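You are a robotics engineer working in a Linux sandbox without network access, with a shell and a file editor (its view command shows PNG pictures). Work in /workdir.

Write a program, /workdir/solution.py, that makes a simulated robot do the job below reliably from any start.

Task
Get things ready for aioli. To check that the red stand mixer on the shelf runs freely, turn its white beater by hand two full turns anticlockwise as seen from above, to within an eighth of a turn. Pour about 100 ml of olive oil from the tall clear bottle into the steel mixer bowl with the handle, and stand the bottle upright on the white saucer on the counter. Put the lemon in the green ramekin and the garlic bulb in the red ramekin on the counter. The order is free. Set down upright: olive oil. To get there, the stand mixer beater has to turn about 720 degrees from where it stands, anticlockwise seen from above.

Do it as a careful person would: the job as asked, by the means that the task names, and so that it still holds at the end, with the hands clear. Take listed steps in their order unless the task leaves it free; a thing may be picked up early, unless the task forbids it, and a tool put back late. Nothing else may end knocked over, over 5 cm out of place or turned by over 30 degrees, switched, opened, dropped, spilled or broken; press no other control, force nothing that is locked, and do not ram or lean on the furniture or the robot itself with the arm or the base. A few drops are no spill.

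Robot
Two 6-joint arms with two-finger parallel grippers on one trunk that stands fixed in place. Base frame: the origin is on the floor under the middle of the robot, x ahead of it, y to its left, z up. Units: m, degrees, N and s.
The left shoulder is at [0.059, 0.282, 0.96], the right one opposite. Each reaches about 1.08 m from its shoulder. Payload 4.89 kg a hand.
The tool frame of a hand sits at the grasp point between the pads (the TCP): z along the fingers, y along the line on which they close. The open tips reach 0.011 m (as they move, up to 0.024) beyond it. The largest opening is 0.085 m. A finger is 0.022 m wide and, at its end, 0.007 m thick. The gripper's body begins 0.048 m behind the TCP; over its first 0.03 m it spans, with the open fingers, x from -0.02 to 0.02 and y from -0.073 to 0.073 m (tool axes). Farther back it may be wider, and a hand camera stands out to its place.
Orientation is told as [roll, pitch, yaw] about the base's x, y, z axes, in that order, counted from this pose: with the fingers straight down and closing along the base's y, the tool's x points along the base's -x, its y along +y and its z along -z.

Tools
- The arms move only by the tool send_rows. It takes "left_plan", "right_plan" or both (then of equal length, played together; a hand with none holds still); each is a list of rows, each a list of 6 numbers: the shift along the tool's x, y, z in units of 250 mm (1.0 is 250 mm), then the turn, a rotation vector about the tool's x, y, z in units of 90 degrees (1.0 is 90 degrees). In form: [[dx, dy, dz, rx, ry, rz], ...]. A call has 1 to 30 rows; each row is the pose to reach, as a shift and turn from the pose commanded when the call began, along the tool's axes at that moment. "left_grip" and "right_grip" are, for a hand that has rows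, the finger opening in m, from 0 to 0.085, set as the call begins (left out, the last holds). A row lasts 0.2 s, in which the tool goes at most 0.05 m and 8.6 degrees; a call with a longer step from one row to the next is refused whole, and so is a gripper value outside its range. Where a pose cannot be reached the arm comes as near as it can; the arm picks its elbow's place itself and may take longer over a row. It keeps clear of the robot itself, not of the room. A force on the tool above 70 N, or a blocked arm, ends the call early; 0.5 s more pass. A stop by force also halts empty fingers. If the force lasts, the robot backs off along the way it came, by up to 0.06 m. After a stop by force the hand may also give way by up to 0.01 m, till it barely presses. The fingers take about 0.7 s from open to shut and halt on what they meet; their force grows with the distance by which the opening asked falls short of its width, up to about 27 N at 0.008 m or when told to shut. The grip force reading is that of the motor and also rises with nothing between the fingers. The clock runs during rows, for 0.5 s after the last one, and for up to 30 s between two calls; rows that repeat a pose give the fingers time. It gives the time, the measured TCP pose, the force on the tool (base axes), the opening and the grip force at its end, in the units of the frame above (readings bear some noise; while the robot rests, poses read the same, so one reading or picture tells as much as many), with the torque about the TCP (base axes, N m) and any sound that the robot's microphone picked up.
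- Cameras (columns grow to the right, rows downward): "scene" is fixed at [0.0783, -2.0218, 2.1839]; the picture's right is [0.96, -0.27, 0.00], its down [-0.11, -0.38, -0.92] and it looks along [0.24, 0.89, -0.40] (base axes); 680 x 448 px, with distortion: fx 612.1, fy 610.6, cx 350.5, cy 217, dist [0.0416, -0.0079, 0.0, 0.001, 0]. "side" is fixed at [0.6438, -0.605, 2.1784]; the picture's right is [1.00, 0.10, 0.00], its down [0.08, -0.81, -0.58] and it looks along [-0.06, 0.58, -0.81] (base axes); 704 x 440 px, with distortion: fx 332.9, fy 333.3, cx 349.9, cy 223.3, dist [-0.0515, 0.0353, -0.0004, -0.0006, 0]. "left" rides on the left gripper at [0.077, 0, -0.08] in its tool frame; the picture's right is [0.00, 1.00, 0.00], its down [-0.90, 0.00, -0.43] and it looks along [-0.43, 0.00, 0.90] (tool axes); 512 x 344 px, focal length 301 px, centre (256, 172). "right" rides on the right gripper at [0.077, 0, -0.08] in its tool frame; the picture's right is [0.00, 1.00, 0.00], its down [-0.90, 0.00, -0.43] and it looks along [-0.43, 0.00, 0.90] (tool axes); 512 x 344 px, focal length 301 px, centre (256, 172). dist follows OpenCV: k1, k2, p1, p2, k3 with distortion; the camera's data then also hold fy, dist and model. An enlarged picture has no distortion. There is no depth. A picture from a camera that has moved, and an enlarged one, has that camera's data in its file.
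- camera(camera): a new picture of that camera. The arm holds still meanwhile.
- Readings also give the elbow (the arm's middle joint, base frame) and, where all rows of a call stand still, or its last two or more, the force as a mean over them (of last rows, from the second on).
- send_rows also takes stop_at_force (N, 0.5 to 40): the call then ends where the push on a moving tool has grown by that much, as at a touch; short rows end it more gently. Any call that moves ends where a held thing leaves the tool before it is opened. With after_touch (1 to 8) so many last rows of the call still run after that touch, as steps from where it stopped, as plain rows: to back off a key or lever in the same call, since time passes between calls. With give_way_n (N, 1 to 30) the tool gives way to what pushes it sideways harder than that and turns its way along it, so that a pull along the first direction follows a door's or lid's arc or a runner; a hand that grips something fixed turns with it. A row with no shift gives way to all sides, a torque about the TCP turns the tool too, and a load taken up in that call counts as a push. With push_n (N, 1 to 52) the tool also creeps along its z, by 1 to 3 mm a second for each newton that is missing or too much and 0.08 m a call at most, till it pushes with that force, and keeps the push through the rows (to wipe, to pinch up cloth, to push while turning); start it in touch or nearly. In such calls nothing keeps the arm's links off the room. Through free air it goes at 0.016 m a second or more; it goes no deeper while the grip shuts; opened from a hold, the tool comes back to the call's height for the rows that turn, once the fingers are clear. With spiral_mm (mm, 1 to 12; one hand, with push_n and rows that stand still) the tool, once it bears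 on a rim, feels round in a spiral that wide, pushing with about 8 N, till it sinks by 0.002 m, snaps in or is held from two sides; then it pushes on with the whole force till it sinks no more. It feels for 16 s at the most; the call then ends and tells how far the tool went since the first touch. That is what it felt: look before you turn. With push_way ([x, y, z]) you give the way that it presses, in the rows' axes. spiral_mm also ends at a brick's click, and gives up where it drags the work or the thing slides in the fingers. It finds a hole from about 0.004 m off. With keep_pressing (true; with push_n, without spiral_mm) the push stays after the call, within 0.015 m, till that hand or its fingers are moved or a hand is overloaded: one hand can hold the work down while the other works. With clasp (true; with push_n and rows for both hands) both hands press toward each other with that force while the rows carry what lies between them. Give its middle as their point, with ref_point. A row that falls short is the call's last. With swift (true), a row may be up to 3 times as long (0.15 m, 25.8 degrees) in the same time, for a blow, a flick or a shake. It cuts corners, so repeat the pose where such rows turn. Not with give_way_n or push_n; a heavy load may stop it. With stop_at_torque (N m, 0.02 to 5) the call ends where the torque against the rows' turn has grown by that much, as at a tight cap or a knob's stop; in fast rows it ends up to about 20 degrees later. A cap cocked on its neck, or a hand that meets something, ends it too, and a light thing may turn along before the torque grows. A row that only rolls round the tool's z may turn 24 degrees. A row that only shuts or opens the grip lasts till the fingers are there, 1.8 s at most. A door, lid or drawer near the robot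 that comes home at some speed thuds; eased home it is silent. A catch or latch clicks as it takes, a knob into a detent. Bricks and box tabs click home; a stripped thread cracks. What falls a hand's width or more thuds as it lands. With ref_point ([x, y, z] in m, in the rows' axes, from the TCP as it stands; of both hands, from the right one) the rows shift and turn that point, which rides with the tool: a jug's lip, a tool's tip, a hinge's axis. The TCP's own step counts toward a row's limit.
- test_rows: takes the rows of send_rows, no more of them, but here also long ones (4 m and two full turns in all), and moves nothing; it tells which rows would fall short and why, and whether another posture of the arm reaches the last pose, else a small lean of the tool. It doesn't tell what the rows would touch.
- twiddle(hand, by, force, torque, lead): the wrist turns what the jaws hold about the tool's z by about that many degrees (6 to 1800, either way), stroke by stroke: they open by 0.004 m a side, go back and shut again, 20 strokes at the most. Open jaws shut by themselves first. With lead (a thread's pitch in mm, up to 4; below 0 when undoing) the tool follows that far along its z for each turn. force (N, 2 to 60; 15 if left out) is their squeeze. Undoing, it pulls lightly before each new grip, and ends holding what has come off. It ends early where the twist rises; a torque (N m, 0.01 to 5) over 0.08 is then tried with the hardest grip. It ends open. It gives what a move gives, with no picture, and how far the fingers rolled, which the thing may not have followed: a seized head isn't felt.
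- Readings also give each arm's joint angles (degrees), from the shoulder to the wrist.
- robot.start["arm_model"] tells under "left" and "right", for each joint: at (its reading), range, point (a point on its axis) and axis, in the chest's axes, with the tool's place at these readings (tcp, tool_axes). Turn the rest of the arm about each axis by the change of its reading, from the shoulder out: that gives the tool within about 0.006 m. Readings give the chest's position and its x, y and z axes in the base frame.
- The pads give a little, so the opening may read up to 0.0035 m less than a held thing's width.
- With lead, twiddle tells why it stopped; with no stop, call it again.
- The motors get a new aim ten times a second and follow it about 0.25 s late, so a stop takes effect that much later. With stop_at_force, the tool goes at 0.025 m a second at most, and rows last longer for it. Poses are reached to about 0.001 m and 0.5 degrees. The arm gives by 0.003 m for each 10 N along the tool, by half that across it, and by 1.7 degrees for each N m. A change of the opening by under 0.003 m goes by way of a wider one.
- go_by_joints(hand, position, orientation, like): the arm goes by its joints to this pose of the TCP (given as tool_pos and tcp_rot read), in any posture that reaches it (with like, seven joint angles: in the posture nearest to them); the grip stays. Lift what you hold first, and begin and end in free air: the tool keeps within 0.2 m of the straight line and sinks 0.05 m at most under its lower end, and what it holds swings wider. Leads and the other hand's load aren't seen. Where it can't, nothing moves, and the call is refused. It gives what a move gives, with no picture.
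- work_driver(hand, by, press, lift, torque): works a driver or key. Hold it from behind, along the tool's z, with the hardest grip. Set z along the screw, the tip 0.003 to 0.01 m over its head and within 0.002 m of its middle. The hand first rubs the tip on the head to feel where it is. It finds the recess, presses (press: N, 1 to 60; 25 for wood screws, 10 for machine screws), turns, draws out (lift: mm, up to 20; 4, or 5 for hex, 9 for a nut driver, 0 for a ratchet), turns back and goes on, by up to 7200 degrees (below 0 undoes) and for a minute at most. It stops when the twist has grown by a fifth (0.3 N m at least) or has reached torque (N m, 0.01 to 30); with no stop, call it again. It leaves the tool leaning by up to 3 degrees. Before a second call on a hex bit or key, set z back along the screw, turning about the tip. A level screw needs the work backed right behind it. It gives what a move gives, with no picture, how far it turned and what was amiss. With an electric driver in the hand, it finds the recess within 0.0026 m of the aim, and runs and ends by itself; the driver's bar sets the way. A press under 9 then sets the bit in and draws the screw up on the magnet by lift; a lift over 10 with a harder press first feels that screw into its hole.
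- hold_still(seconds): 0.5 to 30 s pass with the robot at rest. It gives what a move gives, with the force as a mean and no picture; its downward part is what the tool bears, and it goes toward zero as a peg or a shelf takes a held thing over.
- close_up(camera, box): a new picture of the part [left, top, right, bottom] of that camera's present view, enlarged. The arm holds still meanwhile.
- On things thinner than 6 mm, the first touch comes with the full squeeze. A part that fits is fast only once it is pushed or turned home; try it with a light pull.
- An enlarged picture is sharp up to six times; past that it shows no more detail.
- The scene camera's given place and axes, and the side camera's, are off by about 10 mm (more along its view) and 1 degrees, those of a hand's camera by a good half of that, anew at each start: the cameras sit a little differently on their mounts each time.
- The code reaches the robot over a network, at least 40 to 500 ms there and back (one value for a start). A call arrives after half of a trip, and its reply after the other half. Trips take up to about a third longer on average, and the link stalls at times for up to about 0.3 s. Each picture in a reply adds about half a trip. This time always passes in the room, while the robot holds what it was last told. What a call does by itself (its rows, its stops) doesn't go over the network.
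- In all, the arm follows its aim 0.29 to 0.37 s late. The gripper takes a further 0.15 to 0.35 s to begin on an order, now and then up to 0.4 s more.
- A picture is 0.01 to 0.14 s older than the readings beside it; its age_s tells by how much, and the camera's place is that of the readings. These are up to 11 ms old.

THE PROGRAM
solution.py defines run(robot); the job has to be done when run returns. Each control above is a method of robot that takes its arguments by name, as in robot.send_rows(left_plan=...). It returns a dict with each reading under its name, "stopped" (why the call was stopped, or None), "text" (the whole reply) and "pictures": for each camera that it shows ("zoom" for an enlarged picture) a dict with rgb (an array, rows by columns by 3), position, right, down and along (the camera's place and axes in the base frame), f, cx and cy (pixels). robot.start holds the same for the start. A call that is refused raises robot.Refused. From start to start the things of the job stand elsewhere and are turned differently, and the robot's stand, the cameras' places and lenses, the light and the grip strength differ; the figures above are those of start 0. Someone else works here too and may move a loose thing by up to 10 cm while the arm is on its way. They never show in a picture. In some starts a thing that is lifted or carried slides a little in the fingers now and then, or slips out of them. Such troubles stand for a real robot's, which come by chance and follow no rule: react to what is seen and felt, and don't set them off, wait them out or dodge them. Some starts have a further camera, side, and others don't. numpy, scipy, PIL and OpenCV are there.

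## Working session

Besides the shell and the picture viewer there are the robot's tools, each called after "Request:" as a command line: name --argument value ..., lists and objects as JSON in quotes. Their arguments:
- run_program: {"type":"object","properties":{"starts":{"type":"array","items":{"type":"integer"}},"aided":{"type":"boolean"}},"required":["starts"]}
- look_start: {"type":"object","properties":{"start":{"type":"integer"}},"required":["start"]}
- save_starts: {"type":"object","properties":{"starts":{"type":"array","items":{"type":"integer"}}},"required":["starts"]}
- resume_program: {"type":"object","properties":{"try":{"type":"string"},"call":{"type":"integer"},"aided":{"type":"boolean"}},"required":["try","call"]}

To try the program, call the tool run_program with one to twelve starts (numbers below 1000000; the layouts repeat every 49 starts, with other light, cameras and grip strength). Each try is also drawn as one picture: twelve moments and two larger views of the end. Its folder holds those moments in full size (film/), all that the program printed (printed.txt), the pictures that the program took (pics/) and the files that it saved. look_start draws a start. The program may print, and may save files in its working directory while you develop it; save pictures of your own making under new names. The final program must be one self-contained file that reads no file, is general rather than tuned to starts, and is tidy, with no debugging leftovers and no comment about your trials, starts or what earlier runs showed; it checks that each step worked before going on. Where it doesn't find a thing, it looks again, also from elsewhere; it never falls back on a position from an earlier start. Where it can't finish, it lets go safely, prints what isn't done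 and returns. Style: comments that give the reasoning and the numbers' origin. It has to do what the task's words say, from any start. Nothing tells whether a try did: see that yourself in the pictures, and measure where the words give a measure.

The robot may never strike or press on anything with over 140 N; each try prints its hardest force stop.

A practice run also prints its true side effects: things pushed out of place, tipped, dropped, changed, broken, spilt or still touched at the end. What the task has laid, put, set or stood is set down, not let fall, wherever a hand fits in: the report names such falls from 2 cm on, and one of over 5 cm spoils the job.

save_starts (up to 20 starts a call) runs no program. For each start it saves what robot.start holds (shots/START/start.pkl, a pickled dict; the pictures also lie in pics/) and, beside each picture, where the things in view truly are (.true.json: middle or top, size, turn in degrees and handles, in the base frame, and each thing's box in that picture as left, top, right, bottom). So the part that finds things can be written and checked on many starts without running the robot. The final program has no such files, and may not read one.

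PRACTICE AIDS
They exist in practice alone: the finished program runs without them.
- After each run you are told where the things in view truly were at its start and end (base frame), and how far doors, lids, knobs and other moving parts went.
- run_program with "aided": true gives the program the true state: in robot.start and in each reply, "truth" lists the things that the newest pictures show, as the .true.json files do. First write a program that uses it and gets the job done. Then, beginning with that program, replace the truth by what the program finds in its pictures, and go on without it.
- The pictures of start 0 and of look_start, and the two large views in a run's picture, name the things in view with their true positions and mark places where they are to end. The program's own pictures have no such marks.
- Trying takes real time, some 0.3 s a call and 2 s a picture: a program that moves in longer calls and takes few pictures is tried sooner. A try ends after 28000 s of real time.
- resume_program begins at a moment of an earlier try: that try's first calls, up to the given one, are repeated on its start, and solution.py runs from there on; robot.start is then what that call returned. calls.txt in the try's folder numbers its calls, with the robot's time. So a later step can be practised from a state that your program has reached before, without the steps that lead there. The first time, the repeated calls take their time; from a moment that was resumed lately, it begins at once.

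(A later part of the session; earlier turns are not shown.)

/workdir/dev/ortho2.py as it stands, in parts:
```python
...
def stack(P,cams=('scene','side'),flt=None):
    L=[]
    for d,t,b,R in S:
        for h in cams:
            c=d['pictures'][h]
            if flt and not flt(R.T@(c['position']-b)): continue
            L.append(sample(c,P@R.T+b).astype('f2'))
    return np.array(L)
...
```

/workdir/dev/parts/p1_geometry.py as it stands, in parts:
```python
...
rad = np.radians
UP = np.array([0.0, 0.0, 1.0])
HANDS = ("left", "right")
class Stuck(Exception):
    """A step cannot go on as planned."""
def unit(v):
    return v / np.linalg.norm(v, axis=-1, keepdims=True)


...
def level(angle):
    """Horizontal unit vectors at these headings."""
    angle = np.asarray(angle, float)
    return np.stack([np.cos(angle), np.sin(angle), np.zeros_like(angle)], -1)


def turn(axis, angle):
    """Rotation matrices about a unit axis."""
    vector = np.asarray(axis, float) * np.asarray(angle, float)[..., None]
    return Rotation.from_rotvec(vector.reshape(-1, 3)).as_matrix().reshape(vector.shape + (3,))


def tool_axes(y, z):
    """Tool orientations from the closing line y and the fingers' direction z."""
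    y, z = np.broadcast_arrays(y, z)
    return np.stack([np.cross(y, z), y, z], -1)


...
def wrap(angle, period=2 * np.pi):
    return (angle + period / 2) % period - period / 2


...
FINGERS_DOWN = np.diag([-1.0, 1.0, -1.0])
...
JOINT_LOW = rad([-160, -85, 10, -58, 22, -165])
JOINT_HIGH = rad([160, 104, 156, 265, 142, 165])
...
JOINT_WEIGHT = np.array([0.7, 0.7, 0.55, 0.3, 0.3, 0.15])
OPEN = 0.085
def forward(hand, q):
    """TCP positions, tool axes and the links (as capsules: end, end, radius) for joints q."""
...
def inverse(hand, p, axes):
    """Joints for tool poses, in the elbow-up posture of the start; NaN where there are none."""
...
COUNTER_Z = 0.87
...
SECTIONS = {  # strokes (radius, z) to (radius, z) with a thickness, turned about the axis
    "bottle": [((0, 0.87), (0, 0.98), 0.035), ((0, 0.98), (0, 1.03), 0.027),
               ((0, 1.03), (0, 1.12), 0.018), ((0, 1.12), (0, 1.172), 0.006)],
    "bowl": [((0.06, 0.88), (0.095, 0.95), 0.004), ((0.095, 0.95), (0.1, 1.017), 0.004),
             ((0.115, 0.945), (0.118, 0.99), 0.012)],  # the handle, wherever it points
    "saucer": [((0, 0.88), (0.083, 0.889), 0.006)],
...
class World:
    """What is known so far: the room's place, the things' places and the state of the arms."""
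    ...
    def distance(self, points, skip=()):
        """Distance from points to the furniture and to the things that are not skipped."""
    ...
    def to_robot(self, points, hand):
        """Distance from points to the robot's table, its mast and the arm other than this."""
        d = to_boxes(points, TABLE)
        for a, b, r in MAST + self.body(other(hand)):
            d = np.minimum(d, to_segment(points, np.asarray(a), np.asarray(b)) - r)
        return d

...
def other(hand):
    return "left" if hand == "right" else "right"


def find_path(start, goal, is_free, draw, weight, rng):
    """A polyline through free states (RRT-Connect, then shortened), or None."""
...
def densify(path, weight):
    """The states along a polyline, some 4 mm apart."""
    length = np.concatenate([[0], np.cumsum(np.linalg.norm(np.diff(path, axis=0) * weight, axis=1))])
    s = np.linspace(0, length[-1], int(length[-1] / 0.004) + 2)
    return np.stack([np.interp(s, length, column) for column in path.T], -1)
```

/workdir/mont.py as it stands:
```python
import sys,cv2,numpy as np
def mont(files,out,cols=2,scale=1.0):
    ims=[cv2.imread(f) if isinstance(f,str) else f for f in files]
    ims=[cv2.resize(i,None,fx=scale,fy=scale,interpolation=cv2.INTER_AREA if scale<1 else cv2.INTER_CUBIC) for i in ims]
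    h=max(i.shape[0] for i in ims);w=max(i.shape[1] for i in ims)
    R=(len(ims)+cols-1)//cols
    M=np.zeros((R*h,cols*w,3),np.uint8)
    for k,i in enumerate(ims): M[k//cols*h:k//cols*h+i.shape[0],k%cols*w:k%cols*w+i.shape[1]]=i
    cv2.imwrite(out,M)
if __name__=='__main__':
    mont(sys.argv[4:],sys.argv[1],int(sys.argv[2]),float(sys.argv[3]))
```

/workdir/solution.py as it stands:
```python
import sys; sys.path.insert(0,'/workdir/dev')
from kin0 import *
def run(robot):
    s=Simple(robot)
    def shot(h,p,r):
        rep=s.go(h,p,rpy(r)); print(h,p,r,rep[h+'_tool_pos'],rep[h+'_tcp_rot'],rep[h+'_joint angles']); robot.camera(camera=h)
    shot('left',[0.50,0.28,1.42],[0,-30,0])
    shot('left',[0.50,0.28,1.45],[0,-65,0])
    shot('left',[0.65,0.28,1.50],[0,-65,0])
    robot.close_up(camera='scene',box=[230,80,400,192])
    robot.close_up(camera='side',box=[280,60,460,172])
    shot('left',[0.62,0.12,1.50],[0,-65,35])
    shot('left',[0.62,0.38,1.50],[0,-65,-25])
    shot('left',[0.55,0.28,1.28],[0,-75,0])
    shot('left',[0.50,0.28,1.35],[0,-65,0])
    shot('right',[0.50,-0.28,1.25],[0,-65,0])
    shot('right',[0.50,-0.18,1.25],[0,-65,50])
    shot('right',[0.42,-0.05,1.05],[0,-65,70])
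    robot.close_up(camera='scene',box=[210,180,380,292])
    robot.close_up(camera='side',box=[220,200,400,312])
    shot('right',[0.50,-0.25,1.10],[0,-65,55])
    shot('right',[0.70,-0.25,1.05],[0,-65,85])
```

```bash
cd /workdir/dev/parts && cat > p3_driver.py <<'E'

# --------------------------------------------------------------------------------- moving
FREE_GAP = 0.03  # kept from everything on the way through free air
# An idle arm leans back, its hand short of the counter and its camera on it.
RESTING = rad([0, -48, 115, 107, 90, 0])
CAMERA_IN_TOOL = np.array([0.077, 0.0, -0.08])


class Driver:
    """Moves the arms and keeps the world's record of them up to date."""

    def __init__(self, robot, world):
        self.robot, self.world = robot, world
        self.rng = np.random.default_rng(0)
        self.readings = {}
        self.note(robot.start)
        # Rows count from the pose last commanded, not from the measured one.
        self.commanded = {hand: self.pose(hand) for hand in HANDS}
        self.rest = {}

    def note(self, reply):
        self.readings.update(reply)
        for hand in HANDS:
            self.world.joints[hand] = rad(np.delete(self.readings[hand + "_joint angles"], 2))
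        return reply

    def pose(self, hand):
        rotation = Rotation.from_euler("xyz", self.readings[hand + "_tcp_rot"], degrees=True)
        return np.array(self.readings[hand + "_tool_pos"]), rotation.as_matrix() @ FINGERS_DOWN

    def width(self, hand):
        return self.readings[hand + "_gripper_width"]

    def send(self, hand, positions, axes, **options):
        """Play tool poses as rows. Returns why they were stopped, or None."""
        for i in range(0, len(positions), 30):
            p0, axes0 = self.commanded[hand]
            p, a = positions[i:i + 30], axes[i:i + 30]
            rows = np.hstack([(p - p0) @ axes0 / 0.25,
                              Rotation.from_matrix(axes0.T @ a).as_rotvec() / (np.pi / 2)])
            reply = self.note(self.robot.send_rows(**{hand + "_plan": rows.tolist()}, **options))
            if reply["stopped"]:
                self.commanded[hand] = self.pose(hand)
                return reply["stopped"]
            self.commanded[hand] = p[-1], a[-1]
        return None

    def follow(self, hand, positions, axes, pace=1.0, **options):
        """Go along closely spaced poses, at a share of the top pace, easing in and out."""
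        angles = Rotation.from_matrix(np.swapaxes(axes[:-1], 1, 2) @ axes[1:]).magnitude()
        # A row may go 0.05 m and 8.6 degrees; the rest is left for the spacing of the poses.
        steps = np.maximum(np.linalg.norm(np.diff(positions, axis=0), axis=1) / 0.04, angles / rad(6.5))
        length = np.concatenate([[0], np.cumsum(steps)]) / pace
        count = int(np.ceil(length[-1])) + 2
        share = np.cumsum(np.minimum(np.minimum(np.arange(count), np.arange(count)[::-1]) + 0.5, 2))
        rows = np.searchsorted(length, length[-1] * share / share[-1] - 1e-9)
        rows[-1] = len(positions) - 1
        return self.send(hand, positions[rows], axes[rows], **options)

    def line(self, hand, p, axes=None, pace=1.0, **options):
        """Go straight to a pose. Returns why it was stopped, or None."""
        p0, axes0 = self.commanded[hand]
        swing = Rotation.from_matrix(axes0.T @ (axes0 if axes is None else axes)).as_rotvec()
        t = np.linspace(0, 1, 400)[:, None]
        return self.follow(hand, p0 + t * (p - p0), axes0 @ Rotation.from_rotvec(t * swing).as_matrix(),
                           pace, **options)

    def shift(self, hand, by, pace=1.0, **options):
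        return self.line(hand, self.commanded[hand][0] + by, None, pace, **options)

    def grip(self, hand, opening):
        """Set the fingers and wait for them: they take up to 0.75 s to begin and 0.7 s to travel."""
        p, axes = self.commanded[hand]
        self.send(hand, np.array([p] * 6), np.array([axes] * 6), **{hand + "_grip": float(opening)})
        self.world.opening[hand] = float(np.clip(self.width(hand), 0, OPEN))
        return self.width(hand)

    def travel(self, hand, start, goal, joints_of, draw, weight, pace, skip=()):
        """Plan and go a free way between two states, which joints_of turns into joints."""
        ends = np.array([start, goal])
        at_ends = self.world.gap(hand, joints_of(ends), skip) - 0.004
        for margin in (FREE_GAP, 0.012):

            def is_free(states):
                # Where an end lies close to something, the gap may open up gradually.
                away = np.linalg.norm((states[:, None] - ends) * weight, axis=2)
                needed = np.minimum(margin, (at_ends + 0.1 * away).min(1))
                return self.world.gap(hand, joints_of(states), skip) >= np.maximum(needed, -0.05)

            path = find_path(start, goal, is_free, draw, weight, self.rng)
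            if path is not None:
                break
        else:
            raise Stuck(f"the {hand} arm finds no free way")
        q = joints_of(densify(path, weight))
        positions, axes, _ = forward(hand, q[~np.isnan(q[:, 0])])
        stopped = self.follow(hand, positions, axes, pace)
        if stopped:
            raise Stuck(stopped)
        if np.linalg.norm(self.pose(hand)[0] - positions[-1]) > 0.015:
            self.commanded[hand] = self.pose(hand)
            raise Stuck(f"the {hand} arm fell short of its goal")

    def go(self, hand, q, pace=1.0):
        """Take a free way to these joints."""
        self.travel(hand, self.world.joints[hand], q, lambda states: states,
                    lambda: self.rng.uniform(JOINT_LOW, JOINT_HIGH), JOINT_WEIGHT, pace)

    def choose_rests(self):
        """For each arm, the roomy posture nearest to the usual resting one."""
        for hand in HANDS:
            q = RESTING + self.rng.normal(0, 1, (600, 6)) * np.linspace(0, 0.4, 600)[:, None]
            q = np.clip(q, JOINT_LOW, JOINT_HIGH)
            cost = np.linalg.norm((q - RESTING) * JOINT_WEIGHT, axis=1) - 10 * np.minimum(self.world.gap(hand, q), 0.05)
            self.rest[hand] = q[np.argmin(cost)]

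    def park(self, hand):
        if np.abs(self.world.joints[hand] - self.rest[hand]).max() > rad(3):
            self.go(hand, self.rest[hand])

    def gap_alone(self, hand, q, *args, **options):
        """The gap for these joints once the other arm is at rest."""
        idle = other(hand)
        kept, self.world.joints[idle] = self.world.joints[idle], self.rest[idle]
        gaps = self.world.gap(hand, q, *args, **options)
        self.world.joints[idle] = kept
        return gaps

    def viewpoint(self, hand, target, size, distance, elevation, skip=(), unlike=(), alone=True):
        """(cost, joints) of the best place to look at a ball of this size around a target from.

        distance and elevation are ranges for the camera; unlike are earlier places of a camera,
        from whose lines of sight this one should differ.
        """
        count = 8000
        rise = rad(self.rng.uniform(*elevation, count))[:, None]
        back = np.cos(rise) * level(self.rng.uniform(-np.pi, np.pi, count)) + np.sin(rise) * UP
        eye = target + self.rng.uniform(*distance, count)[:, None] * back
        y = unit(np.cross(back, self.rng.normal(size=(count, 3))))
        # 17 degrees off the fingers' direction is the middle of the picture's part that they leave free.
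        axes = tool_axes(y, -np.cos(rad(17)) * back - np.sin(rad(17)) * np.cross(y, back))
        q = inverse(hand, eye - axes @ CAMERA_IN_TOOL, axes)
        keep = np.flatnonzero(~np.isnan(q[:, 0]))[:1500]
        if not len(keep):
            return np.inf, None
        q, eye, back = q[keep], eye[keep], back[keep]
        gap = (self.gap_alone if alone else self.world.gap)(hand, q)
        t = np.linspace(0.15, 0.85, 12)
        sight = eye[:, None] + t[:, None] * (target - eye)[:, None]
        clear = self.world.distance(sight, tuple(skip) + ("unknown",))
        if not alone:
            clear = np.minimum(clear, self.world.to_robot(sight, hand))
        hidden = np.clip(1 - (clear / (size * t)).min(1), 0, 2)
        cost = (0.5 * np.linalg.norm((q - self.world.joints[hand]) * JOINT_WEIGHT, axis=1) + strain(q)
                + hidden + 20 * np.maximum(0.04 - gap, 0) + np.linalg.norm(eye - target, axis=1))
        for earlier in unlike:
            cost += 2 * np.maximum(rad(35) - np.arccos(np.clip(back @ unit(earlier - target), -1, 1)), 0)
        cost[gap < 0.02] = np.inf
        return cost.min(), q[np.argmin(cost)]


def strain(q):
    """A cost that is 0 in the middle of the joints' ranges and reaches 0.3 at an end."""
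    room = np.minimum(q - JOINT_LOW, JOINT_HIGH - q).min(-1)
    return np.nan_to_num(0.3 * np.maximum(1 - room / rad(20), 0), nan=9)

E
cat > /workdir/dev/exp1.py <<'E'

def truth_of(robot):
    T={}
    for x in robot.start['truth']:
        n=x['name']
        n={'olive oil bottle':'bottle','mixer bowl':'bowl','garlic bulb':'garlic','stand mixer beater':'beater'}.get(n,n)
        if n=='ramekin': n='red ramekin' if 'green ramekin' in T else 'green ramekin'
        T[n]=x
    return T
def named(tr):
    class R: start={'truth':tr}
    return truth_of(R)
def setup(robot):
    W=World(); T=truth_of(robot); b=np.array(T['beater']['centre']); W.origin=b*[1,1,0]; W.yaw=-np.pi/2 if b[1]<-0.5 else 0.
    for n in SECTIONS: W.things[n]=np.array(T[n]['centre'][:2]+[COUNTER_Z])
    W.surveyed=True
    D=Driver(robot,W); D.choose_rests(); return W,D,T
def corner(theta):
    w=np.stack([np.cos(theta),np.sin(theta)],-1); n=np.stack([np.sin(theta),-np.cos(theta)],-1)
    a=0.052*w+[0.014,0.005]; b=0.038*w+0.005*n
    b[...,0]-=0.016*np.tan(np.maximum(theta-rad(270),0))
    return np.where((theta<=np.pi)[...,None],a,b)
def run(robot):
    np.set_printoptions(precision=3,suppress=True)
    W,D,T=setup(robot); hand='left'
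    D.park('right'); D.grip(hand,0)
    g=rad(10); Z=1.549
    axes=tool_axes(level(g+np.pi/2),level(g))
    def tcp(c): return W.origin+Z*UP+(c[...,0:1]-0.024)*level(g)+(c[...,1:2]+0.008)*level(g+np.pi/2)
    viewp=tcp(np.array([-0.16,0]))-0.04*UP
    D.go(hand,inverse(hand,viewp,axes))
    def ang():
        r=robot.camera(camera=hand); return named(r['truth'])['beater']['now']
    for k in range(5):
        a=ang(); th=wrap(rad(90+a)-g-rad(210),np.pi)+rad(210)
        end=rad(308)
        print('angle',a,'theta',np.degrees(th))
        ths=np.linspace(th-rad(15),end,200); c=corner(ths)
        if th<np.pi: c[:,1]+=0.012*np.clip(1-(ths-ths[0])/rad(25),0,1)
        P=tcp(c); q=inverse(hand,P,np.array([axes]*200)); print('gap',W.gap(hand,q,('beater',)).min())
        print(D.line(hand,tcp(np.array([-0.085,c[0,1]]))), D.line(hand,P[0],pace=0.3))
        if k==1:
            for i in range(0,200,25):
                s=D.follow(hand,P[max(i-1,0):i+25],np.array([axes]*len(P[max(i-1,0):i+25])),pace=0.2); r=robot.camera(camera=hand)
                print(s,np.degrees(ths[i+24]),(named(r['truth'])['beater']['now']+90-10)%180+180,D.readings['left_wrist_force'])
        else:
            print(D.follow(hand,P,np.array([axes]*200),pace=0.2 if k<3 else 0.4),D.readings['left_wrist_force'],named(D.readings['truth']).get('beater',{}).get('now'))
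        D.line(hand,tcp(np.array([-0.085,c[-1,1]])),pace=0.5); D.line(hand,viewp)
    print(ang())
E
cd /workdir; cat dev/parts/p1_geometry.py dev/parts/p3_driver.py dev/exp1.py > solution.py
```

```text
(no output)
```

Request:
run_program --starts '[0]' --aided true

```text
start 0: the program ran to its end; ended at 90 s after 49 calls; force stops 0; side effects: none; picture: runs/006_start0/film.png
truly, at the start (base frame, m): stand mixer beater middle [0.85, 0.27, 1.526], turned to 0.0 degrees (shut 0.0, open 180.0); olive oil bottle middle [0.467, 0.194, 1.022], turned 75.0 degrees; mixer bowl middle [0.591, 0.41, 0.945], turned 31.0 degrees; saucer middle [0.558, -0.117, 0.882], turned -84.0 degrees; lemon middle [0.485, -0.353, 0.898], turned -48.0 degrees; ramekin middle [0.729, -0.055, 0.896], turned 2.0 degrees; garlic bulb middle [0.469, 0.067, 0.896], turned -69.0 degrees; ramekin middle [1.044, -0.024, 0.896], turned -167.0 degrees; drinking water tap spout middle [0.76, 0.135, 1.039], turned to 0.0 degrees (shut 0.0, open 60.0); mixer plug middle [0.831, 0.476, 1.416], turned 90.0 degrees
truly, at the end (base frame, m): stand mixer beater middle [0.85, 0.27, 1.526], turned to 398.9 degrees (shut 0.0, open 180.0); olive oil bottle middle [0.467, 0.194, 1.022], turned 75.0 degrees; mixer bowl middle [0.591, 0.41, 0.945], turned 31.0 degrees; saucer middle [0.558, -0.117, 0.882], turned -84.0 degrees; lemon middle [0.485, -0.353, 0.898], turned -48.0 degrees; ramekin middle [0.729, -0.055, 0.896], turned 2.0 degrees; garlic bulb middle [0.469, 0.067, 0.896], turned -69.0 degrees; ramekin middle [1.044, -0.024, 0.896], turned -167.0 degrees; mixer plug middle [0.831, 0.476, 1.416], turned 90.0 degrees; stand mixer middle [0.92, 0.27, 1.507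], turned -90.0 degrees; stand mixer head middle [0.931, 0.27, 1.681], turned to -0.0 degrees (shut 0.0, open 50.0); mixer cord middle [0.972, 0.435, 1.4]; steel bowl middle [0.99, 0.06, 1.445], turned -90.0 degrees; stand mixer speed dial middle [1.005, 0.197, 1.683], turned to 0.0 degrees (shut 0.0, open 120.0); creamer middle [0.907, 0.196, 1.89], turned -160.0 degrees; creamer middle [0.907, 0.336, 1.888], turned -160.0 degrees
truly, parts that move: stand mixer beater turns from 0 (shut) to 180 (open) degrees: 0 at the start, 0 to 398.9 on the way, 398.9 at the end; drinking water tap spout turns from 0 (shut) to 60 (open) degrees: 0 at the start, 0 to 0 on the way, 0 at the end; stand mixer head turns from 0 (shut) to 50 (open) degrees: -0 at the start, -0 to -0 on the way, -0 at the end; stand mixer speed dial turns from 0 (shut) to 120 (open) degrees: 0 at the start, 0 to 0 on the way, 0 at the end
angle 0.0 theta 260.0
gap 0.013999999999999919
None None
None [0.0, -0.2, 0.5] 40.2
angle 40.2 theta 120.2
gap 0.013999999999999919
None None
None 129.65829145728645 317.1 [0.4, 0.2, 0.4]
None 155.1356783919598 340.8 [-0.4, 0.6, 0.9]
None 180.61306532663318 185.0 [-0.1, -0.5, -0.4]
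None 206.09045226130655 204.3 [-0.7, -1.3, -1.4]
None 231.5678391959799 227.1 [-0.2, 0.3, 0.5]
None 257.0452261306533 254.10000000000002 [-0.7, -0.6, -1.8]
None 282.52261306532665 279.7 [0.3, 0.7, -1.1]
None 308.0 296.9 [-0.7, 0.2, -0.2]
angle 216.9 theta 296.9
gap 0.013999999999999919
None None
None [-0.2, -0.3, 0.1] 220.1
angle 220.1 theta 120.10000000000007
gap 0.013999999999999919
None None
None [-1.0, 0.2, -0.3] 397.6
angle 397.7 theta 297.7
gap 0.013999999999999919
None None
None [0.1, -0.2, -0.2] 398.9
398.9
```

```bash
cd /workdir; P=runs/006_start0/pics; L=($(ls $P/*_left.png)); python3 mont.py /tmp/a.png 3 0.8 ${L[1]} ${L[2]} ${L[5]} ${L[8]} ${L[10]} ${L[11]}
cat > dev/exp2.py <<'E'
GRIP_HEIGHT=0.085
def bottle_axes(heading,pitch,flip=1):
    return tool_axes(flip*level(heading+np.pi/2),np.cos(pitch)*level(heading)-np.sin(pitch)*UP)
def bottle_balls(axes):
    h=np.array([0.03,0.065,0.1,0.135,0.17,0.205,0.245,0.275,0.3]); r=np.array([0.04,0.037,0.037,0.032,0.025,0.017,0.019,0.008,0.008])
    return np.column_stack([((h-GRIP_HEIGHT)[:,None]*UP)@axes,r])
def run(robot):
    np.set_printoptions(precision=3,suppress=True)
    W,D,T=setup(robot); del W.things['garlic']
    pitch=rad(22)
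    for hand in HANDS:
        g=rad(np.arange(-180,180,10.)); A=bottle_axes(g,pitch); p=W.things['bottle']+GRIP_HEIGHT*UP
        t=np.linspace(0,0.12,5)[:,None,None]
        q=inverse(hand,p-t*level(g),A[None]+0*t[...,None]); gp=D.gap_alone(hand,q,('bottle',)).min(0)
        print(hand,'take',[(int(np.degrees(a)),round(float(b),3)) for a,b in zip(g,gp) if b>0])
        load=bottle_balls(A[0])
        p=W.things['saucer']+(GRIP_HEIGHT+0.016)*UP
        q=inverse(hand,p-t*level(g),A[None]+0*t[...,None]); gp=D.gap_alone(hand,q,('bottle','saucer')).min(0)
        print(hand,'stand',[(int(np.degrees(a)),round(float(b),3)) for a,b in zip(g,gp) if b>0])
        for s in(1,-1):
            b=rad(np.linspace(0,115,9))[:,None]+0*g
            d=level(g+s*np.pi/2); R=turn(np.cross(UP,d),b)@A
            p=W.things['bowl']*[1,1,0]-0.225*d+np.interp(b,rad([70,115]),[1.07,1.14])[...,None]*UP
            q=inverse(hand,p,R); gp=D.gap_alone(hand,q,('bottle',),0.069,load).min(0)
            print(hand,'pour',s,[(int(np.degrees(a)),round(float(b),3)) for a,b in zip(g,gp) if b>0])
E
cat > dev/offline.py <<'E'
import sys,json,pickle
exec(open('/workdir/solution.py').read())
class R: pass
for s in sys.argv[1:]:
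    r=R(); r.start=pickle.load(open(f'/workdir/shots/{s}/start.pkl','rb')); r.start['truth']=json.load(open(f'/workdir/shots/{s}/pics/000_scene.true.json'))['things']
    print('== start',s); run(r)
E
sed -n '1,/^def corner/p' dev/exp1.py | head -n -1 > dev/aid.py
cat dev/parts/p1_geometry.py dev/parts/p3_driver.py dev/aid.py dev/exp2.py > solution.py; python3 dev/offline.py 0 1 9 35 23 18
```

```text
== start 0
left take [(90, 0.014)]
left stand [(-59, 0.018), (-50, 0.038), (-40, 0.038), (-29, 0.038), (-20, 0.038), (-10, 0.038)]
left pour 1 [(-10, 0.013), (0, 0.022)]
left pour -1 []
right take [(20, 0.055), (29, 0.052), (40, 0.044), (50, 0.038), (59, 0.028), (70, 0.022), (80, 0.022), (90, 0.014), (119, 0.007), (130, 0.022), (140, 0.022), (150, 0.006)]
right stand [(-90, 0.033), (-10, 0.038), (0, 0.038), (10, 0.038), (20, 0.038), (59, 0.002), (90, 0.018), (100, 0.038), (110, 0.038), (119, 0.038), (130, 0.038), (140, 0.026)]
right pour 1 [(59, 0.0)]
right pour -1 [(80, 0.036), (90, 0.036)]
== start 1
left take [(110, 0.022), (119, 0.022)]
left stand [(-110, 0.015), (-100, 0.035), (-90, 0.038), (-80, 0.038), (-70, 0.038), (-59, 0.038), (-50, 0.038), (-40, 0.038), (-29, 0.038), (-20, 0.038), (-10, 0.038)]
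left pour 1 []
left pour -1 [(110, 0.001)]
right take [(20, 0.022), (29, 0.039), (40, 0.032), (50, 0.025), (59, 0.014), (70, 0.012), (80, 0.014), (90, 0.018), (100, 0.022), (110, 0.022), (119, 0.022)]
right stand [(-90, 0.038), (0, 0.039), (10, 0.038), (20, 0.038), (59, 0.038), (70, 0.038), (80, 0.038), (90, 0.038), (100, 0.038), (110, 0.038), (119, 0.038), (130, 0.038), (140, 0.038)]
right pour 1 []
right pour -1 []
== start 9
left take []
left stand [(90, 0.038), (100, 0.038)]
left pour 1 [(-29, 0.036), (-20, 0.036), (-10, 0.036)]
left pour -1 []
right take []
right stand [(40, 0.014), (50, 0.038), (59, 0.013), (100, 0.006), (110, 0.029), (119, 0.038), (130, 0.038), (140, 0.016), (150, 0.033), (160, 0.019)]
right pour 1 []
right pour -1 []
== start 35
left take []
left stand []
left pour 1 []
left pour -1 []
right take [(-59, 0.017), (-50, 0.011), (-40, 0.01), (-29, 0.01), (-20, 0.002), (20, 0.018), (29, 0.022), (40, 0.006)]
right stand [(-170, 0.038), (-160, 0.038), (10, 0.026), (20, 0.038)]
right pour 1 []
right pour -1 [(-20, 0.001), (-10, 0.036), (0, 0.016)]
== start 23
left take [(90, 0.01)]
left stand [(-160, 0.002), (-110, 0.001), (-40, 0.007), (-29, 0.038), (-20, 0.038), (-10, 0.038)]
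left pour 1 []
left pour -1 []
right take [(20, 0.014), (29, 0.019), (40, 0.025), (50, 0.023), (59, 0.015), (70, 0.012), (80, 0.014), (90, 0.01), (119, 0.002), (130, 0.015), (140, 0.012)]
right stand [(-90, 0.01), (-80, 0.009), (0, 0.038), (10, 0.038), (70, 0.001), (80, 0.01), (90, 0.038), (100, 0.038), (110, 0.038), (119, 0.038), (130, 0.038), (140, 0.034)]
right pour 1 [(29, 0.006), (40, 0.004), (50, 0.025), (59, 0.005), (70, 0.012)]
right pour -1 [(80, 0.006)]
== start 18
left take []
left stand [(-110, 0.025), (-100, 0.013), (-90, 0.025), (-80, 0.038), (-70, 0.038), (-10, 0.038), (80, 0.038), (90, 0.038)]
left pour 1 []
left pour -1 []
right take [(29, 0.008), (40, 0.013), (50, 0.01), (59, 0.01), (70, 0.011), (130, 0.022), (140, 0.007)]
right stand [(10, 0.038), (20, 0.038), (29, 0.038), (40, 0.03), (50, 0.008), (80, 0.006), (90, 0.02), (100, 0.038), (110, 0.038), (119, 0.038), (130, 0.038), (140, 0.013)]
right pour 1 []
right pour -1 []
```

View /tmp/a.png

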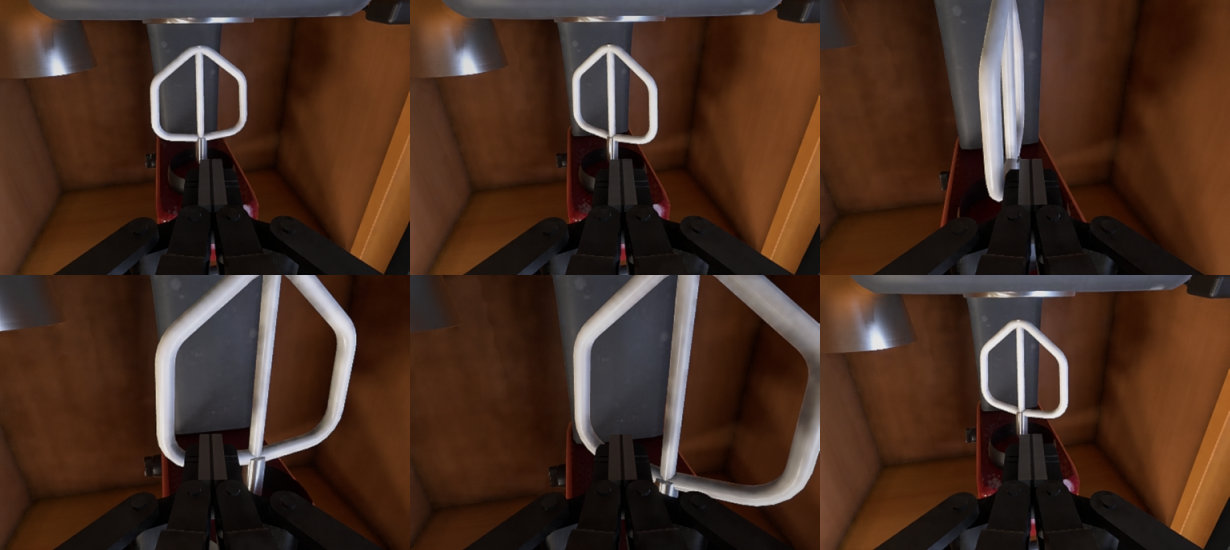

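```bash
cd /workdir; sed -n '1,/^def run/p' dev/exp2.py | head -n -1 > dev/exp3.py; cat >> dev/exp3.py <<'E'
def carry(D,hand,pitch,p,heading):
    def J(s): return inverse(hand,s[...,:3],bottle_axes(s[...,3],pitch))
    p0,a0=D.commanded[hand]; s0=np.array([*p0,np.arctan2(a0[1,2],a0[0,2])]); s1=np.array([*p,heading])
    lo=np.minimum(s0,s1)-[.2,.2,0,.7]; hi=np.maximum(s0,s1)+[.2,.2,.2,.7]
    D.travel(hand,s0,s1,J,lambda:D.rng.uniform(lo,hi),np.array([1,1,1,.25]),0.5)
def run(robot):
    np.set_printoptions(precision=3,suppress=True)
    W,D,T=setup(robot); hand='right'; pitch=rad(22)
    D.park('left')
    def weigh(t,tag=''):
        r=D.note(robot.hold_still(seconds=t)); b=named(r['truth']).get('bottle',{})
        print(tag,r['clock'],r[hand+'_mean force'],r[hand+'_ft_torque'],r[hand+'_gripper_width'],r[hand+'_finger_force'],r[hand+'_tool_pos'],[v for k,v in r.items() if 'sound' in k or 'heard' in k]); return r
    g=rad(30); A=bottle_axes(g,pitch); p=W.things['bottle']+GRIP_HEIGHT*UP-0.003*level(g)
    D.go(hand,inverse(hand,p-0.12*level(g),A)); robot.camera(camera=hand); weigh(10,'empty')
    D.line(hand,p-0.04*level(g),pace=0.5); robot.camera(camera=hand)
    print(D.line(hand,p,stop_at_force=5)); robot.camera(camera=hand)
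    print(D.grip(hand,0)); del W.things['bottle']; W.load[hand]=bottle_balls(A)
    D.shift(hand,0.05*UP,pace=0.3); weigh(10,'lifted'); r=robot.camera(camera=hand); print(named(r['truth'])['bottle'])
    g=rad(85); A=bottle_axes(g,pitch); d=level(g-np.pi/2)
    def pose(b): return W.things['bowl']*[1,1,0]-0.225*d+np.interp(b,rad([70,115]),[1.07,1.14])[...,None]*UP, turn(np.cross(UP,d),b)@A
    carry(D,hand,pitch,pose(np.array(0.))[0],g); weigh(10,'at bowl')
    cur=0
    def tilt(b,pace=0.5):
        nonlocal cur
        s=D.follow(hand,*pose(rad(np.linspace(cur,b,300))),pace); cur=b
        if s: print(s)
    tilt(45); w0=weigh(10,'45')[hand+'_mean force'][2]
    for b in range(60,125,5):
        tilt(b); w=weigh(3,str(b))[hand+'_mean force'][2]
        r=robot.camera(camera='left'); print('     ',named(r['truth'])['bottle'])
        if w-w0>0.25: break
    robot.close_up(camera='side',box=[280,150,420,240]);robot.camera(camera=hand)
    for k in range(6):
        w=weigh(3,str(b))[hand+'_mean force'][2]
        if w-w0>0.9: break
    tilt(45); weigh(10,'45'); tilt(0); weigh(10,'0'); robot.camera(camera='left')
    g=rad(20); p=W.things['saucer']+(GRIP_HEIGHT+0.016)*UP-0.003*level(g)
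    carry(D,hand,pitch,p+0.04*UP,g); robot.camera(camera=hand)
    print(D.line(hand,p-0.015*UP,stop_at_force=5),D.pose(hand)[0],p); print(D.readings['text']); weigh(2,'down')
    D.grip(hand,OPEN); D.shift(hand,-0.12*level(g),pace=0.4); r=robot.camera(camera=hand); print(named(r['truth'])['bottle'])
E
cat dev/parts/p1_geometry.py dev/parts/p3_driver.py dev/aid.py dev/exp3.py > solution.py
```

```text
(no output)
```

Request:
run_program --starts '[0]' --aided true

```text
start 0: the program ran to its end; ended at 212 s after 67 calls; force stops 0; side effects: none; picture: runs/007_start0/film.png
truly, at the start (base frame, m): stand mixer beater middle [0.85, 0.27, 1.526], turned to 0.0 degrees (shut 0.0, open 180.0); olive oil bottle middle [0.467, 0.194, 1.022], turned 75.0 degrees; mixer bowl middle [0.591, 0.41, 0.945], turned 31.0 degrees; saucer middle [0.558, -0.117, 0.882], turned -84.0 degrees; lemon middle [0.485, -0.353, 0.898], turned -48.0 degrees; ramekin middle [0.729, -0.055, 0.896], turned 2.0 degrees; garlic bulb middle [0.469, 0.067, 0.896], turned -69.0 degrees; ramekin middle [1.044, -0.024, 0.896], turned -167.0 degrees; drinking water tap spout middle [0.76, 0.135, 1.039], turned to 0.0 degrees (shut 0.0, open 60.0); mixer plug middle [0.831, 0.476, 1.416], turned 90.0 degrees
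truly, at the end (base frame, m): stand mixer beater middle [0.85, 0.27, 1.526], turned to 0.0 degrees (shut 0.0, open 180.0); olive oil bottle middle [0.558, -0.117, 1.036], turned 65.0 degrees; mixer bowl middle [0.591, 0.41, 0.945], turned 31.0 degrees; saucer middle [0.558, -0.117, 0.882], turned -84.0 degrees; lemon middle [0.485, -0.353, 0.898], turned -48.0 degrees; ramekin middle [0.729, -0.055, 0.896], turned 2.0 degrees; garlic bulb middle [0.469, 0.067, 0.896], turned -69.0 degrees; ramekin middle [1.044, -0.024, 0.896], turned -167.0 degrees; drinking water tap lever middle [0.804, 0.075, 0.939], turned to 0.0 degrees (shut 0.0, open 40.0); drinking water tap spout middle [0.76, 0.135, 1.039], turned to 0.0 degrees (shut 0.0, open 60.0)
truly, parts that move: stand mixer beater turns from 0 (shut) to 180 (open) degrees: 0 at the start, 0 to 0 on the way, 0 at the end; drinking water tap spout turns from 0 (shut) to 60 (open) degrees: 0 at the start, 0 to 0 on the way, 0 at the end; corner cupboard drawer slides from 0 (shut) to 470 (open) mm: 0 at the start, 0 to 0 on the way, 0 at the end; drinking water tap lever turns from 0 (shut) to 40 (open) degrees: 0 at the start, 0 to 0 on the way, 0 at the end
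 1.1164] []
      {'name': 'olive oil bottle', 'centre': [0.435, 0.426, 1.105], 'size': [0.069, 0.069, 0.305], 'yaw': 75.0, 'tilt': 100, 'foot_top_z': [1.03, 1.179]}
105 137.9 [-0.01, -0.18, -6.43] [-0.01, 0.11, -0.03] 0.0652 27.1 [0.3677, 0.4287, 1.1233] []
      {'name': 'olive oil bottle', 'centre': [0.434, 0.426, 1.105], 'size': [0.069, 0.069, 0.305], 'yaw': 70.0, 'tilt': 105, 'foot_top_z': [1.018, 1.192]}
110 144.2 [0.04, 0.0, -6.19] [0.02, 0.12, 0.01] 0.0652 27.2 [0.3675, 0.429, 1.1326] []
      {'name': 'olive oil bottle', 'centre': [0.432, 0.426, 1.109], 'size': [0.069, 0.069, 0.305], 'yaw': 66.0, 'tilt': 110, 'foot_top_z': [1.011, 1.207]}
110 149.9 [0.04, 0.0, -5.95] [-0.01, 0.15, 0.02] 0.0652 26.9 [0.3675, 0.429, 1.1327] []
110 153.8 [-0.03, -0.04, -5.84] [0.01, 0.15, 0.0] 0.0652 26.9 [0.3675, 0.429, 1.1327] []
110 157.7 [0.07, 0.11, -5.6] [0.03, 0.14, 0.0] 0.0652 26.6 [0.3675, 0.429, 1.1327] []
45 173.9 [0.02, -0.08, -5.61] [-0.02, -0.01, 0.02] 0.0652 26.1 [0.3669, 0.4297, 1.0691] []
0 189.0 [0.03, -0.05, -5.6] [-0.02, -0.02, -0.03] 0.0652 27.1 [0.3671, 0.4294, 1.0702] []
stopped in row 4 (right hand): the force on the tool changed by as much as was asked; the commanded pose now lies on the row's line, as far along as the tool got [ 0.555 -0.118  0.968] [ 0.555 -0.118  0.971]
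clock: 202.6
left_tool_pos: [0.3386, 0.2855, 1.2762]
left_tcp_rot: [-0.3, -39.9, 0.1]
left_wrist_force: [0.6, -0.8, -0.1]
left_ft_torque: [0.03, -0.02, -0.03]
left_gripper_width: 0.0852
left_finger_force: 0.1
left_joint angles: [-0.2, -47.9, 0.0, 115.0, 107.0, 89.6, -0.1]
left_elbow: [-0.2505, 0.4122, 1.2449]
right_tool_pos: [0.5555, -0.1181, 0.9675]
right_tcp_rot: [-0.1, -68.0, 20.0]
right_wrist_force: [0.5, 0.4, -4.5]
right_ft_torque: [0.02, -0.05, 0.01]
right_gripper_width: 0.0652
right_finger_force: 26.7
right_joint angles: [16.7, 26.2, 0.0, 137.2, 231.5, 87.0, -1.2]
right_elbow: [0.238, -0.3577, 1.3398]
right joints allow a turn about the tool's z of: [170.0, -170.0]
chest position: [0.0002, -0.0, 0.9599]
chest axes: [[1.0, 0.0, -0.0001], [0.0, 1.0, 0.0], [0.0001, 0.0, 1.0]]
stopped in row 4 (right hand): the force on the tool changed by as much as was asked; the commanded pose now lies on the row's line, as far along as the tool got
down 205.4 [-0.08, 0.07, -4.76] [0.01, 0.0, 0.01] 0.0652 26.6 [0.5555, -0.1181, 0.9675] []
{'name': 'olive oil bottle', 'centre': [0.558, -0.117, 1.036], 'size': [0.069, 0.069, 0.305], 'yaw': 65.0, 'tilt': 0, 'foot_top_z': [0.883, 1.188]}
```

```bash
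cd /workdir; head -36 runs/007_start0/printed.txt | sed "s/'name': 'olive oil bottle', //; s/'size[^]]*], //"| cut -c1-150; P=runs/007_start0/pics; R=($(ls $P/*_right.png)); L=($(ls $P/*_left.png)); python3 mont.py /tmp/a.png 3 0.9 ${R[1]} ${R[2]} ${R[4]} ${R[5]} ${R[6]} ${R[7]} ${L[-2]} ${L[-1]} $P/*zoom.png
```

```text
empty 20.3 [-0.01, -0.04, 0.09] [0.06, -0.03, 0.01] 0.0853 0.1 [0.3614, 0.1339, 0.9545] []
None
0.0652
lifted 42.4 [-0.1, 0.04, -6.6] [-0.03, 0.03, -0.01] 0.0652 26.6 [0.4651, 0.1921, 1.0047] []
{'centre': [0.468, 0.193, 1.073], 'yaw': 76.0, 'tilt': 0, 'foot_top_z': [0.921, 1.226]}
at bowl 60.0 [0.02, 0.05, -6.69] [-0.04, 0.01, -0.02] 0.0652 26.8 [0.3671, 0.43, 1.0699] []
45 75.1 [0.06, 0.09, -6.5] [-0.02, -0.02, 0.0] 0.0652 26.4 [0.3673, 0.4298, 1.07] []
60 81.4 [0.01, 0.05, -6.77] [-0.04, -0.05, -0.05] 0.0652 26.4 [0.3675, 0.4291, 1.0697] []
      {'centre': [0.427, 0.427, 1.104], 'yaw': 112.0, 'tilt': 60, 'foot_top_z': [0.985, 1.222]}
65 87.7 [0.05, -0.08, -6.67] [-0.02, -0.04, 0.01] 0.0652 27.1 [0.3678, 0.4293, 1.0694] []
      {'centre': [0.43, 0.427, 1.098], 'yaw': 108.0, 'tilt': 65, 'foot_top_z': [0.989, 1.207]}
70 94.0 [0.0, -0.05, -6.59] [-0.06, -0.05, 0.01] 0.0652 27.1 [0.3675, 0.429, 1.0686] []
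      {'centre': [0.432, 0.426, 1.092], 'yaw': 104.0, 'tilt': 70, 'foot_top_z': [0.994, 1.19]}
75 100.2 [0.17, 0.21, -6.68] [-0.02, -0.01, -0.02] 0.0652 26.8 [0.3676, 0.4297, 1.0772] []
      {'centre': [0.434, 0.427, 1.095], 'yaw': 99.0, 'tilt': 75, 'foot_top_z': [1.008, 1.181]}
80 106.5 [-0.15, 0.08, -6.56] [-0.02, -0.02, 0.01] 0.0652 26.8 [0.367, 0.4291, 1.085] []
      {'centre': [0.434, 0.426, 1.097], 'yaw': 95.0, 'tilt': 80, 'foot_top_z': [1.022, 1.171]}
85 112.8 [0.01, 0.08, -6.55] [-0.03, 0.03, 0.0] 0.0652 26.8 [0.3674, 0.4297, 1.0934] []
      {'centre': [0.435, 0.426, 1.099], 'yaw': 90.0, 'tilt': 85, 'foot_top_z': [1.037, 1.162]}
90 119.1 [-0.06, -0.07, -6.55] [-0.02, 0.07, 0.01] 0.0652 26.9 [0.3675, 0.4292, 1.1004] []
      {'centre': [0.436, 0.426, 1.1], 'yaw': 85.0, 'tilt': 90, 'foot_top_z': [1.051, 1.149]}
95 125.3 [-0.14, -0.09, -6.53] [0.0, 0.08, -0.01] 0.0652 26.8 [0.3675, 0.4298, 1.1085] []
      {'centre': [0.435, 0.427, 1.102], 'yaw': 80.0, 'tilt': 95, 'foot_top_z': [1.04, 1.164]}
100 131.6 [-0.01, 0.04, -6.62] [-0.02, 0.11, -0.03] 0.0652 27.1 [0.3677, 0.4294, 1.1164] []
      {'centre': [0.435, 0.426, 1.105], 'yaw': 75.0, 'tilt': 100, 'foot_top_z': [1.03, 1.179]}
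105 137.9 [-0.01, -0.18, -6.43] [-0.01, 0.11, -0.03] 0.0652 27.1 [0.3677, 0.4287, 1.1233] []
      {'centre': [0.434, 0.426, 1.105], 'yaw': 70.0, 'tilt': 105, 'foot_top_z': [1.018, 1.192]}
110 144.2 [0.04, 0.0, -6.19] [0.02, 0.12, 0.01] 0.0652 27.2 [0.3675, 0.429, 1.1326] []
      {'centre': [0.432, 0.426, 1.109], 'yaw': 66.0, 'tilt': 110, 'foot_top_z': [1.011, 1.207]}
110 149.9 [0.04, 0.0, -5.95] [-0.01, 0.15, 0.02] 0.0652 26.9 [0.3675, 0.429, 1.1327] []
110 153.8 [-0.03, -0.04, -5.84] [0.01, 0.15, 0.0] 0.0652 26.9 [0.3675, 0.429, 1.1327] []
110 157.7 [0.07, 0.11, -5.6] [0.03, 0.14, 0.0] 0.0652 26.6 [0.3675, 0.429, 1.1327] []
45 173.9 [0.02, -0.08, -5.61] [-0.02, -0.01, 0.02] 0.0652 26.1 [0.3669, 0.4297, 1.0691] []
0 189.0 [0.03, -0.05, -5.6] [-0.02, -0.02, -0.03] 0.0652 27.1 [0.3671, 0.4294, 1.0702] []
stopped in row 4 (right hand): the force on the tool changed by as much as was asked; the commanded pose now lies on the row's line, as far along as t
clock: 202.6
```

View /tmp/a.png

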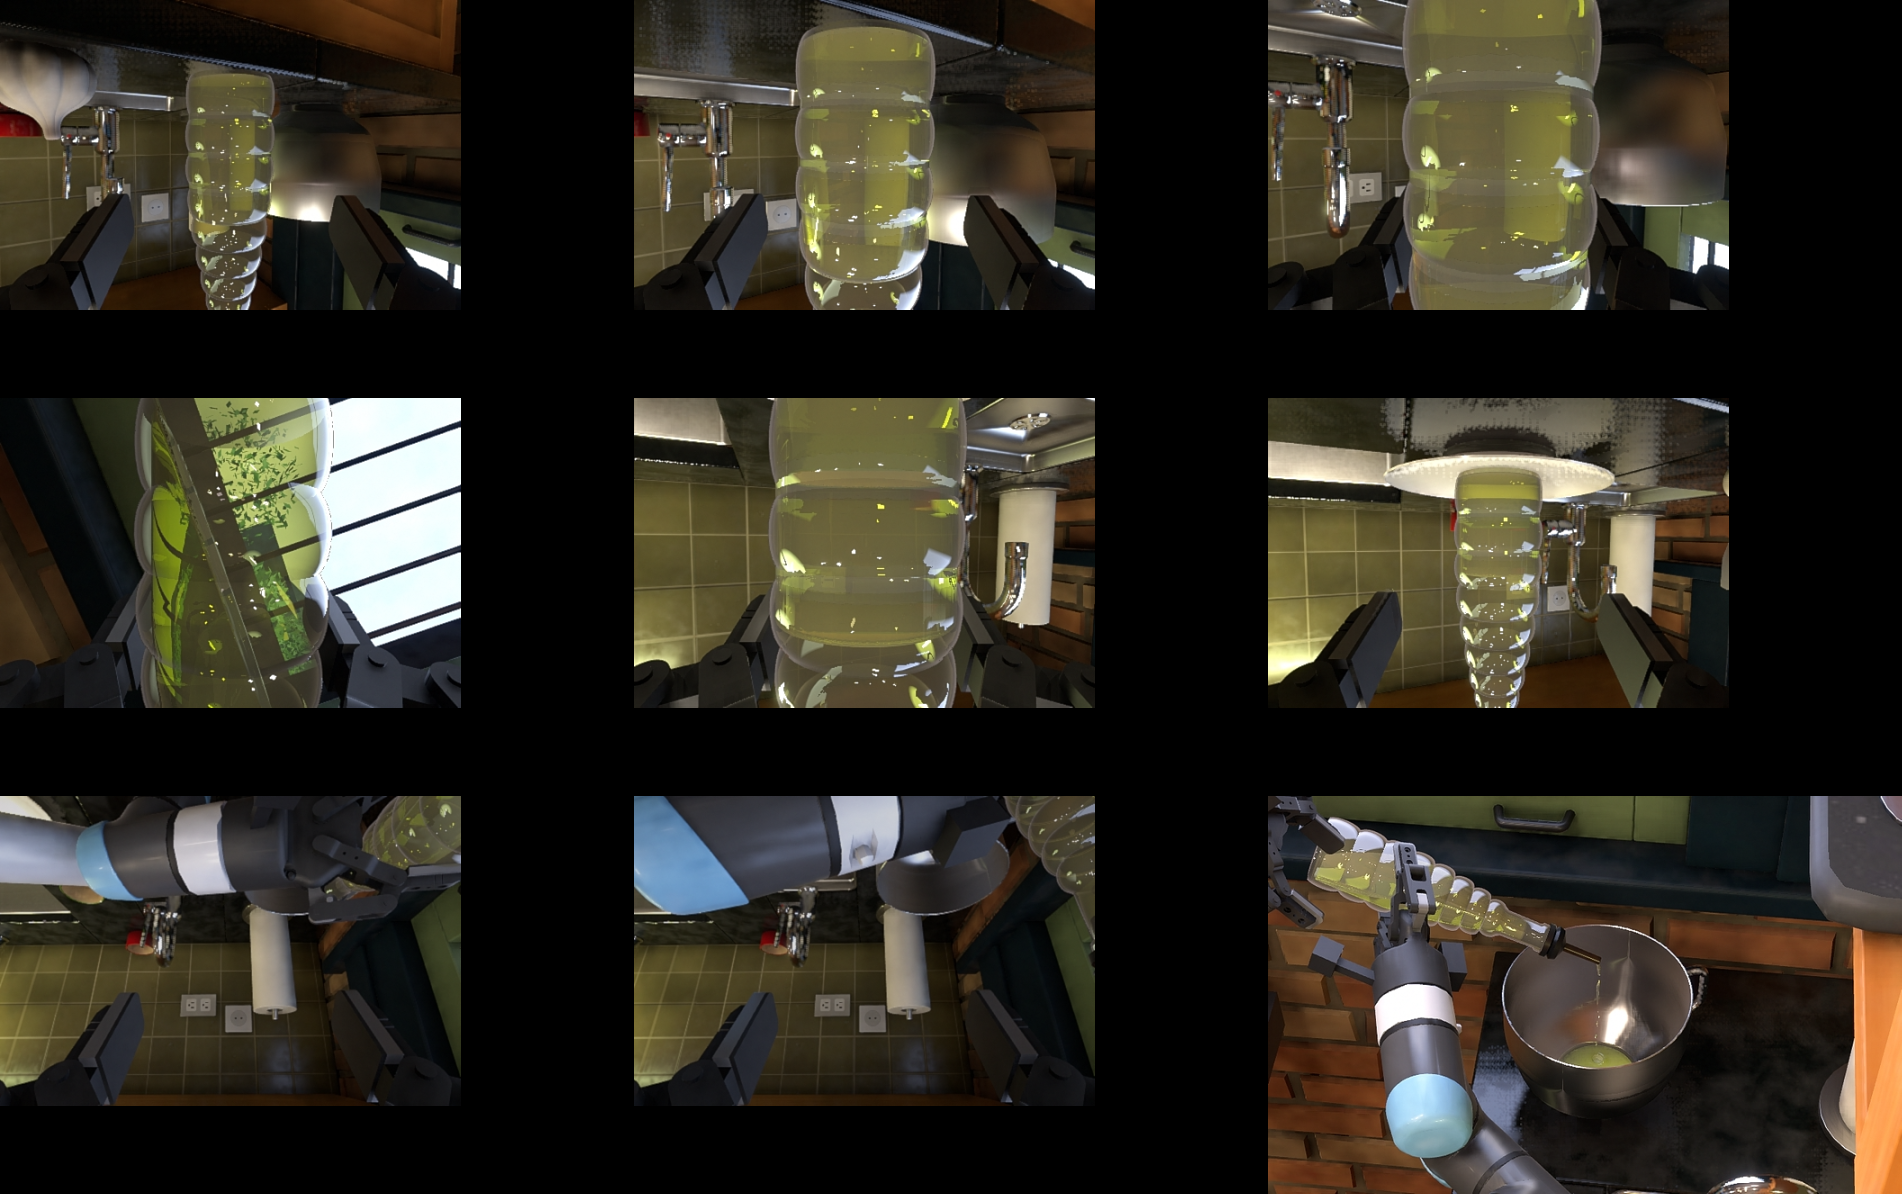

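```bash
cd /workdir; cat > dev/exp4.py <<'E'
import re
def run(robot):
    np.set_printoptions(precision=1,suppress=True)
    W,D,T=setup(robot); hand='right'; D.park('left')
    def test(Q,tag):
        p,a,_=forward(hand,Q); p0,a0=D.commanded[hand]
        rows=np.hstack([(p-p0)@a0/0.25,Rotation.from_matrix(a0.T@a).as_rotvec()/(np.pi/2)])
        t=robot.test_rows(right_plan=rows.tolist())['text']; m=re.search(r'row[s]? (\d+)',t)
        if m:
            i=int(m.group(1))-1; print(tag,np.degrees(Q[i]),round(float(W.gap(hand,Q[i])),3),t[t.find('('):][:90])
        else: print(tag,'ok',round(float(W.gap(hand,Q).min()),3))
    def byj(q):
        p,a,_=forward(hand,q); r=D.note(robot.go_by_joints(hand=hand,position=p.tolist(),orientation=Rotation.from_matrix(a@FINGERS_DOWN).as_euler('xyz',degrees=True).tolist(),like=np.insert(np.degrees(q),2,0).tolist()))
        D.commanded[hand]=p,a; return r
    for s in(1,-1):
        for q4,q6 in((20,0),(90,0),(140,90),(180,0),(180,-90),(230,0),(-30,90)):
            q=rad([-30,-30,80,q4,s*90,q6])
            try: r=byj(q)
            except robot.Refused as e: print('refused',q4,q6,e); continue
            Q=np.tile(q,(27,1)); Q[:,4]=s*rad(np.linspace(90,168,27)); test(Q,f'{s} {q4} {q6} t={r["clock"]}')
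            if q4 in(90,):
                Q[:,4]=s*rad(np.linspace(80,2,27)); test(Q,'  low')
                Q=np.tile(q,(27,1)); Q[:,2]=rad(np.linspace(86,164,27)); test(Q,'  elbow')
    q=rad([-30,-30,80,90,90,0]); byj(q)
    for q5 in(140,146,152,158,164,90,30,20,12):
        Q=np.linspace(q,rad([-30,-30,80,90,q5,0]),200); q=Q[-1]; p,a,_=forward(hand,Q); D.follow(hand,p,a); print(q5,np.degrees(W.joints[hand]))
E
cat dev/parts/p1_geometry.py dev/parts/p3_driver.py dev/aid.py dev/exp4.py > solution.py
```

```text
(no output)
```

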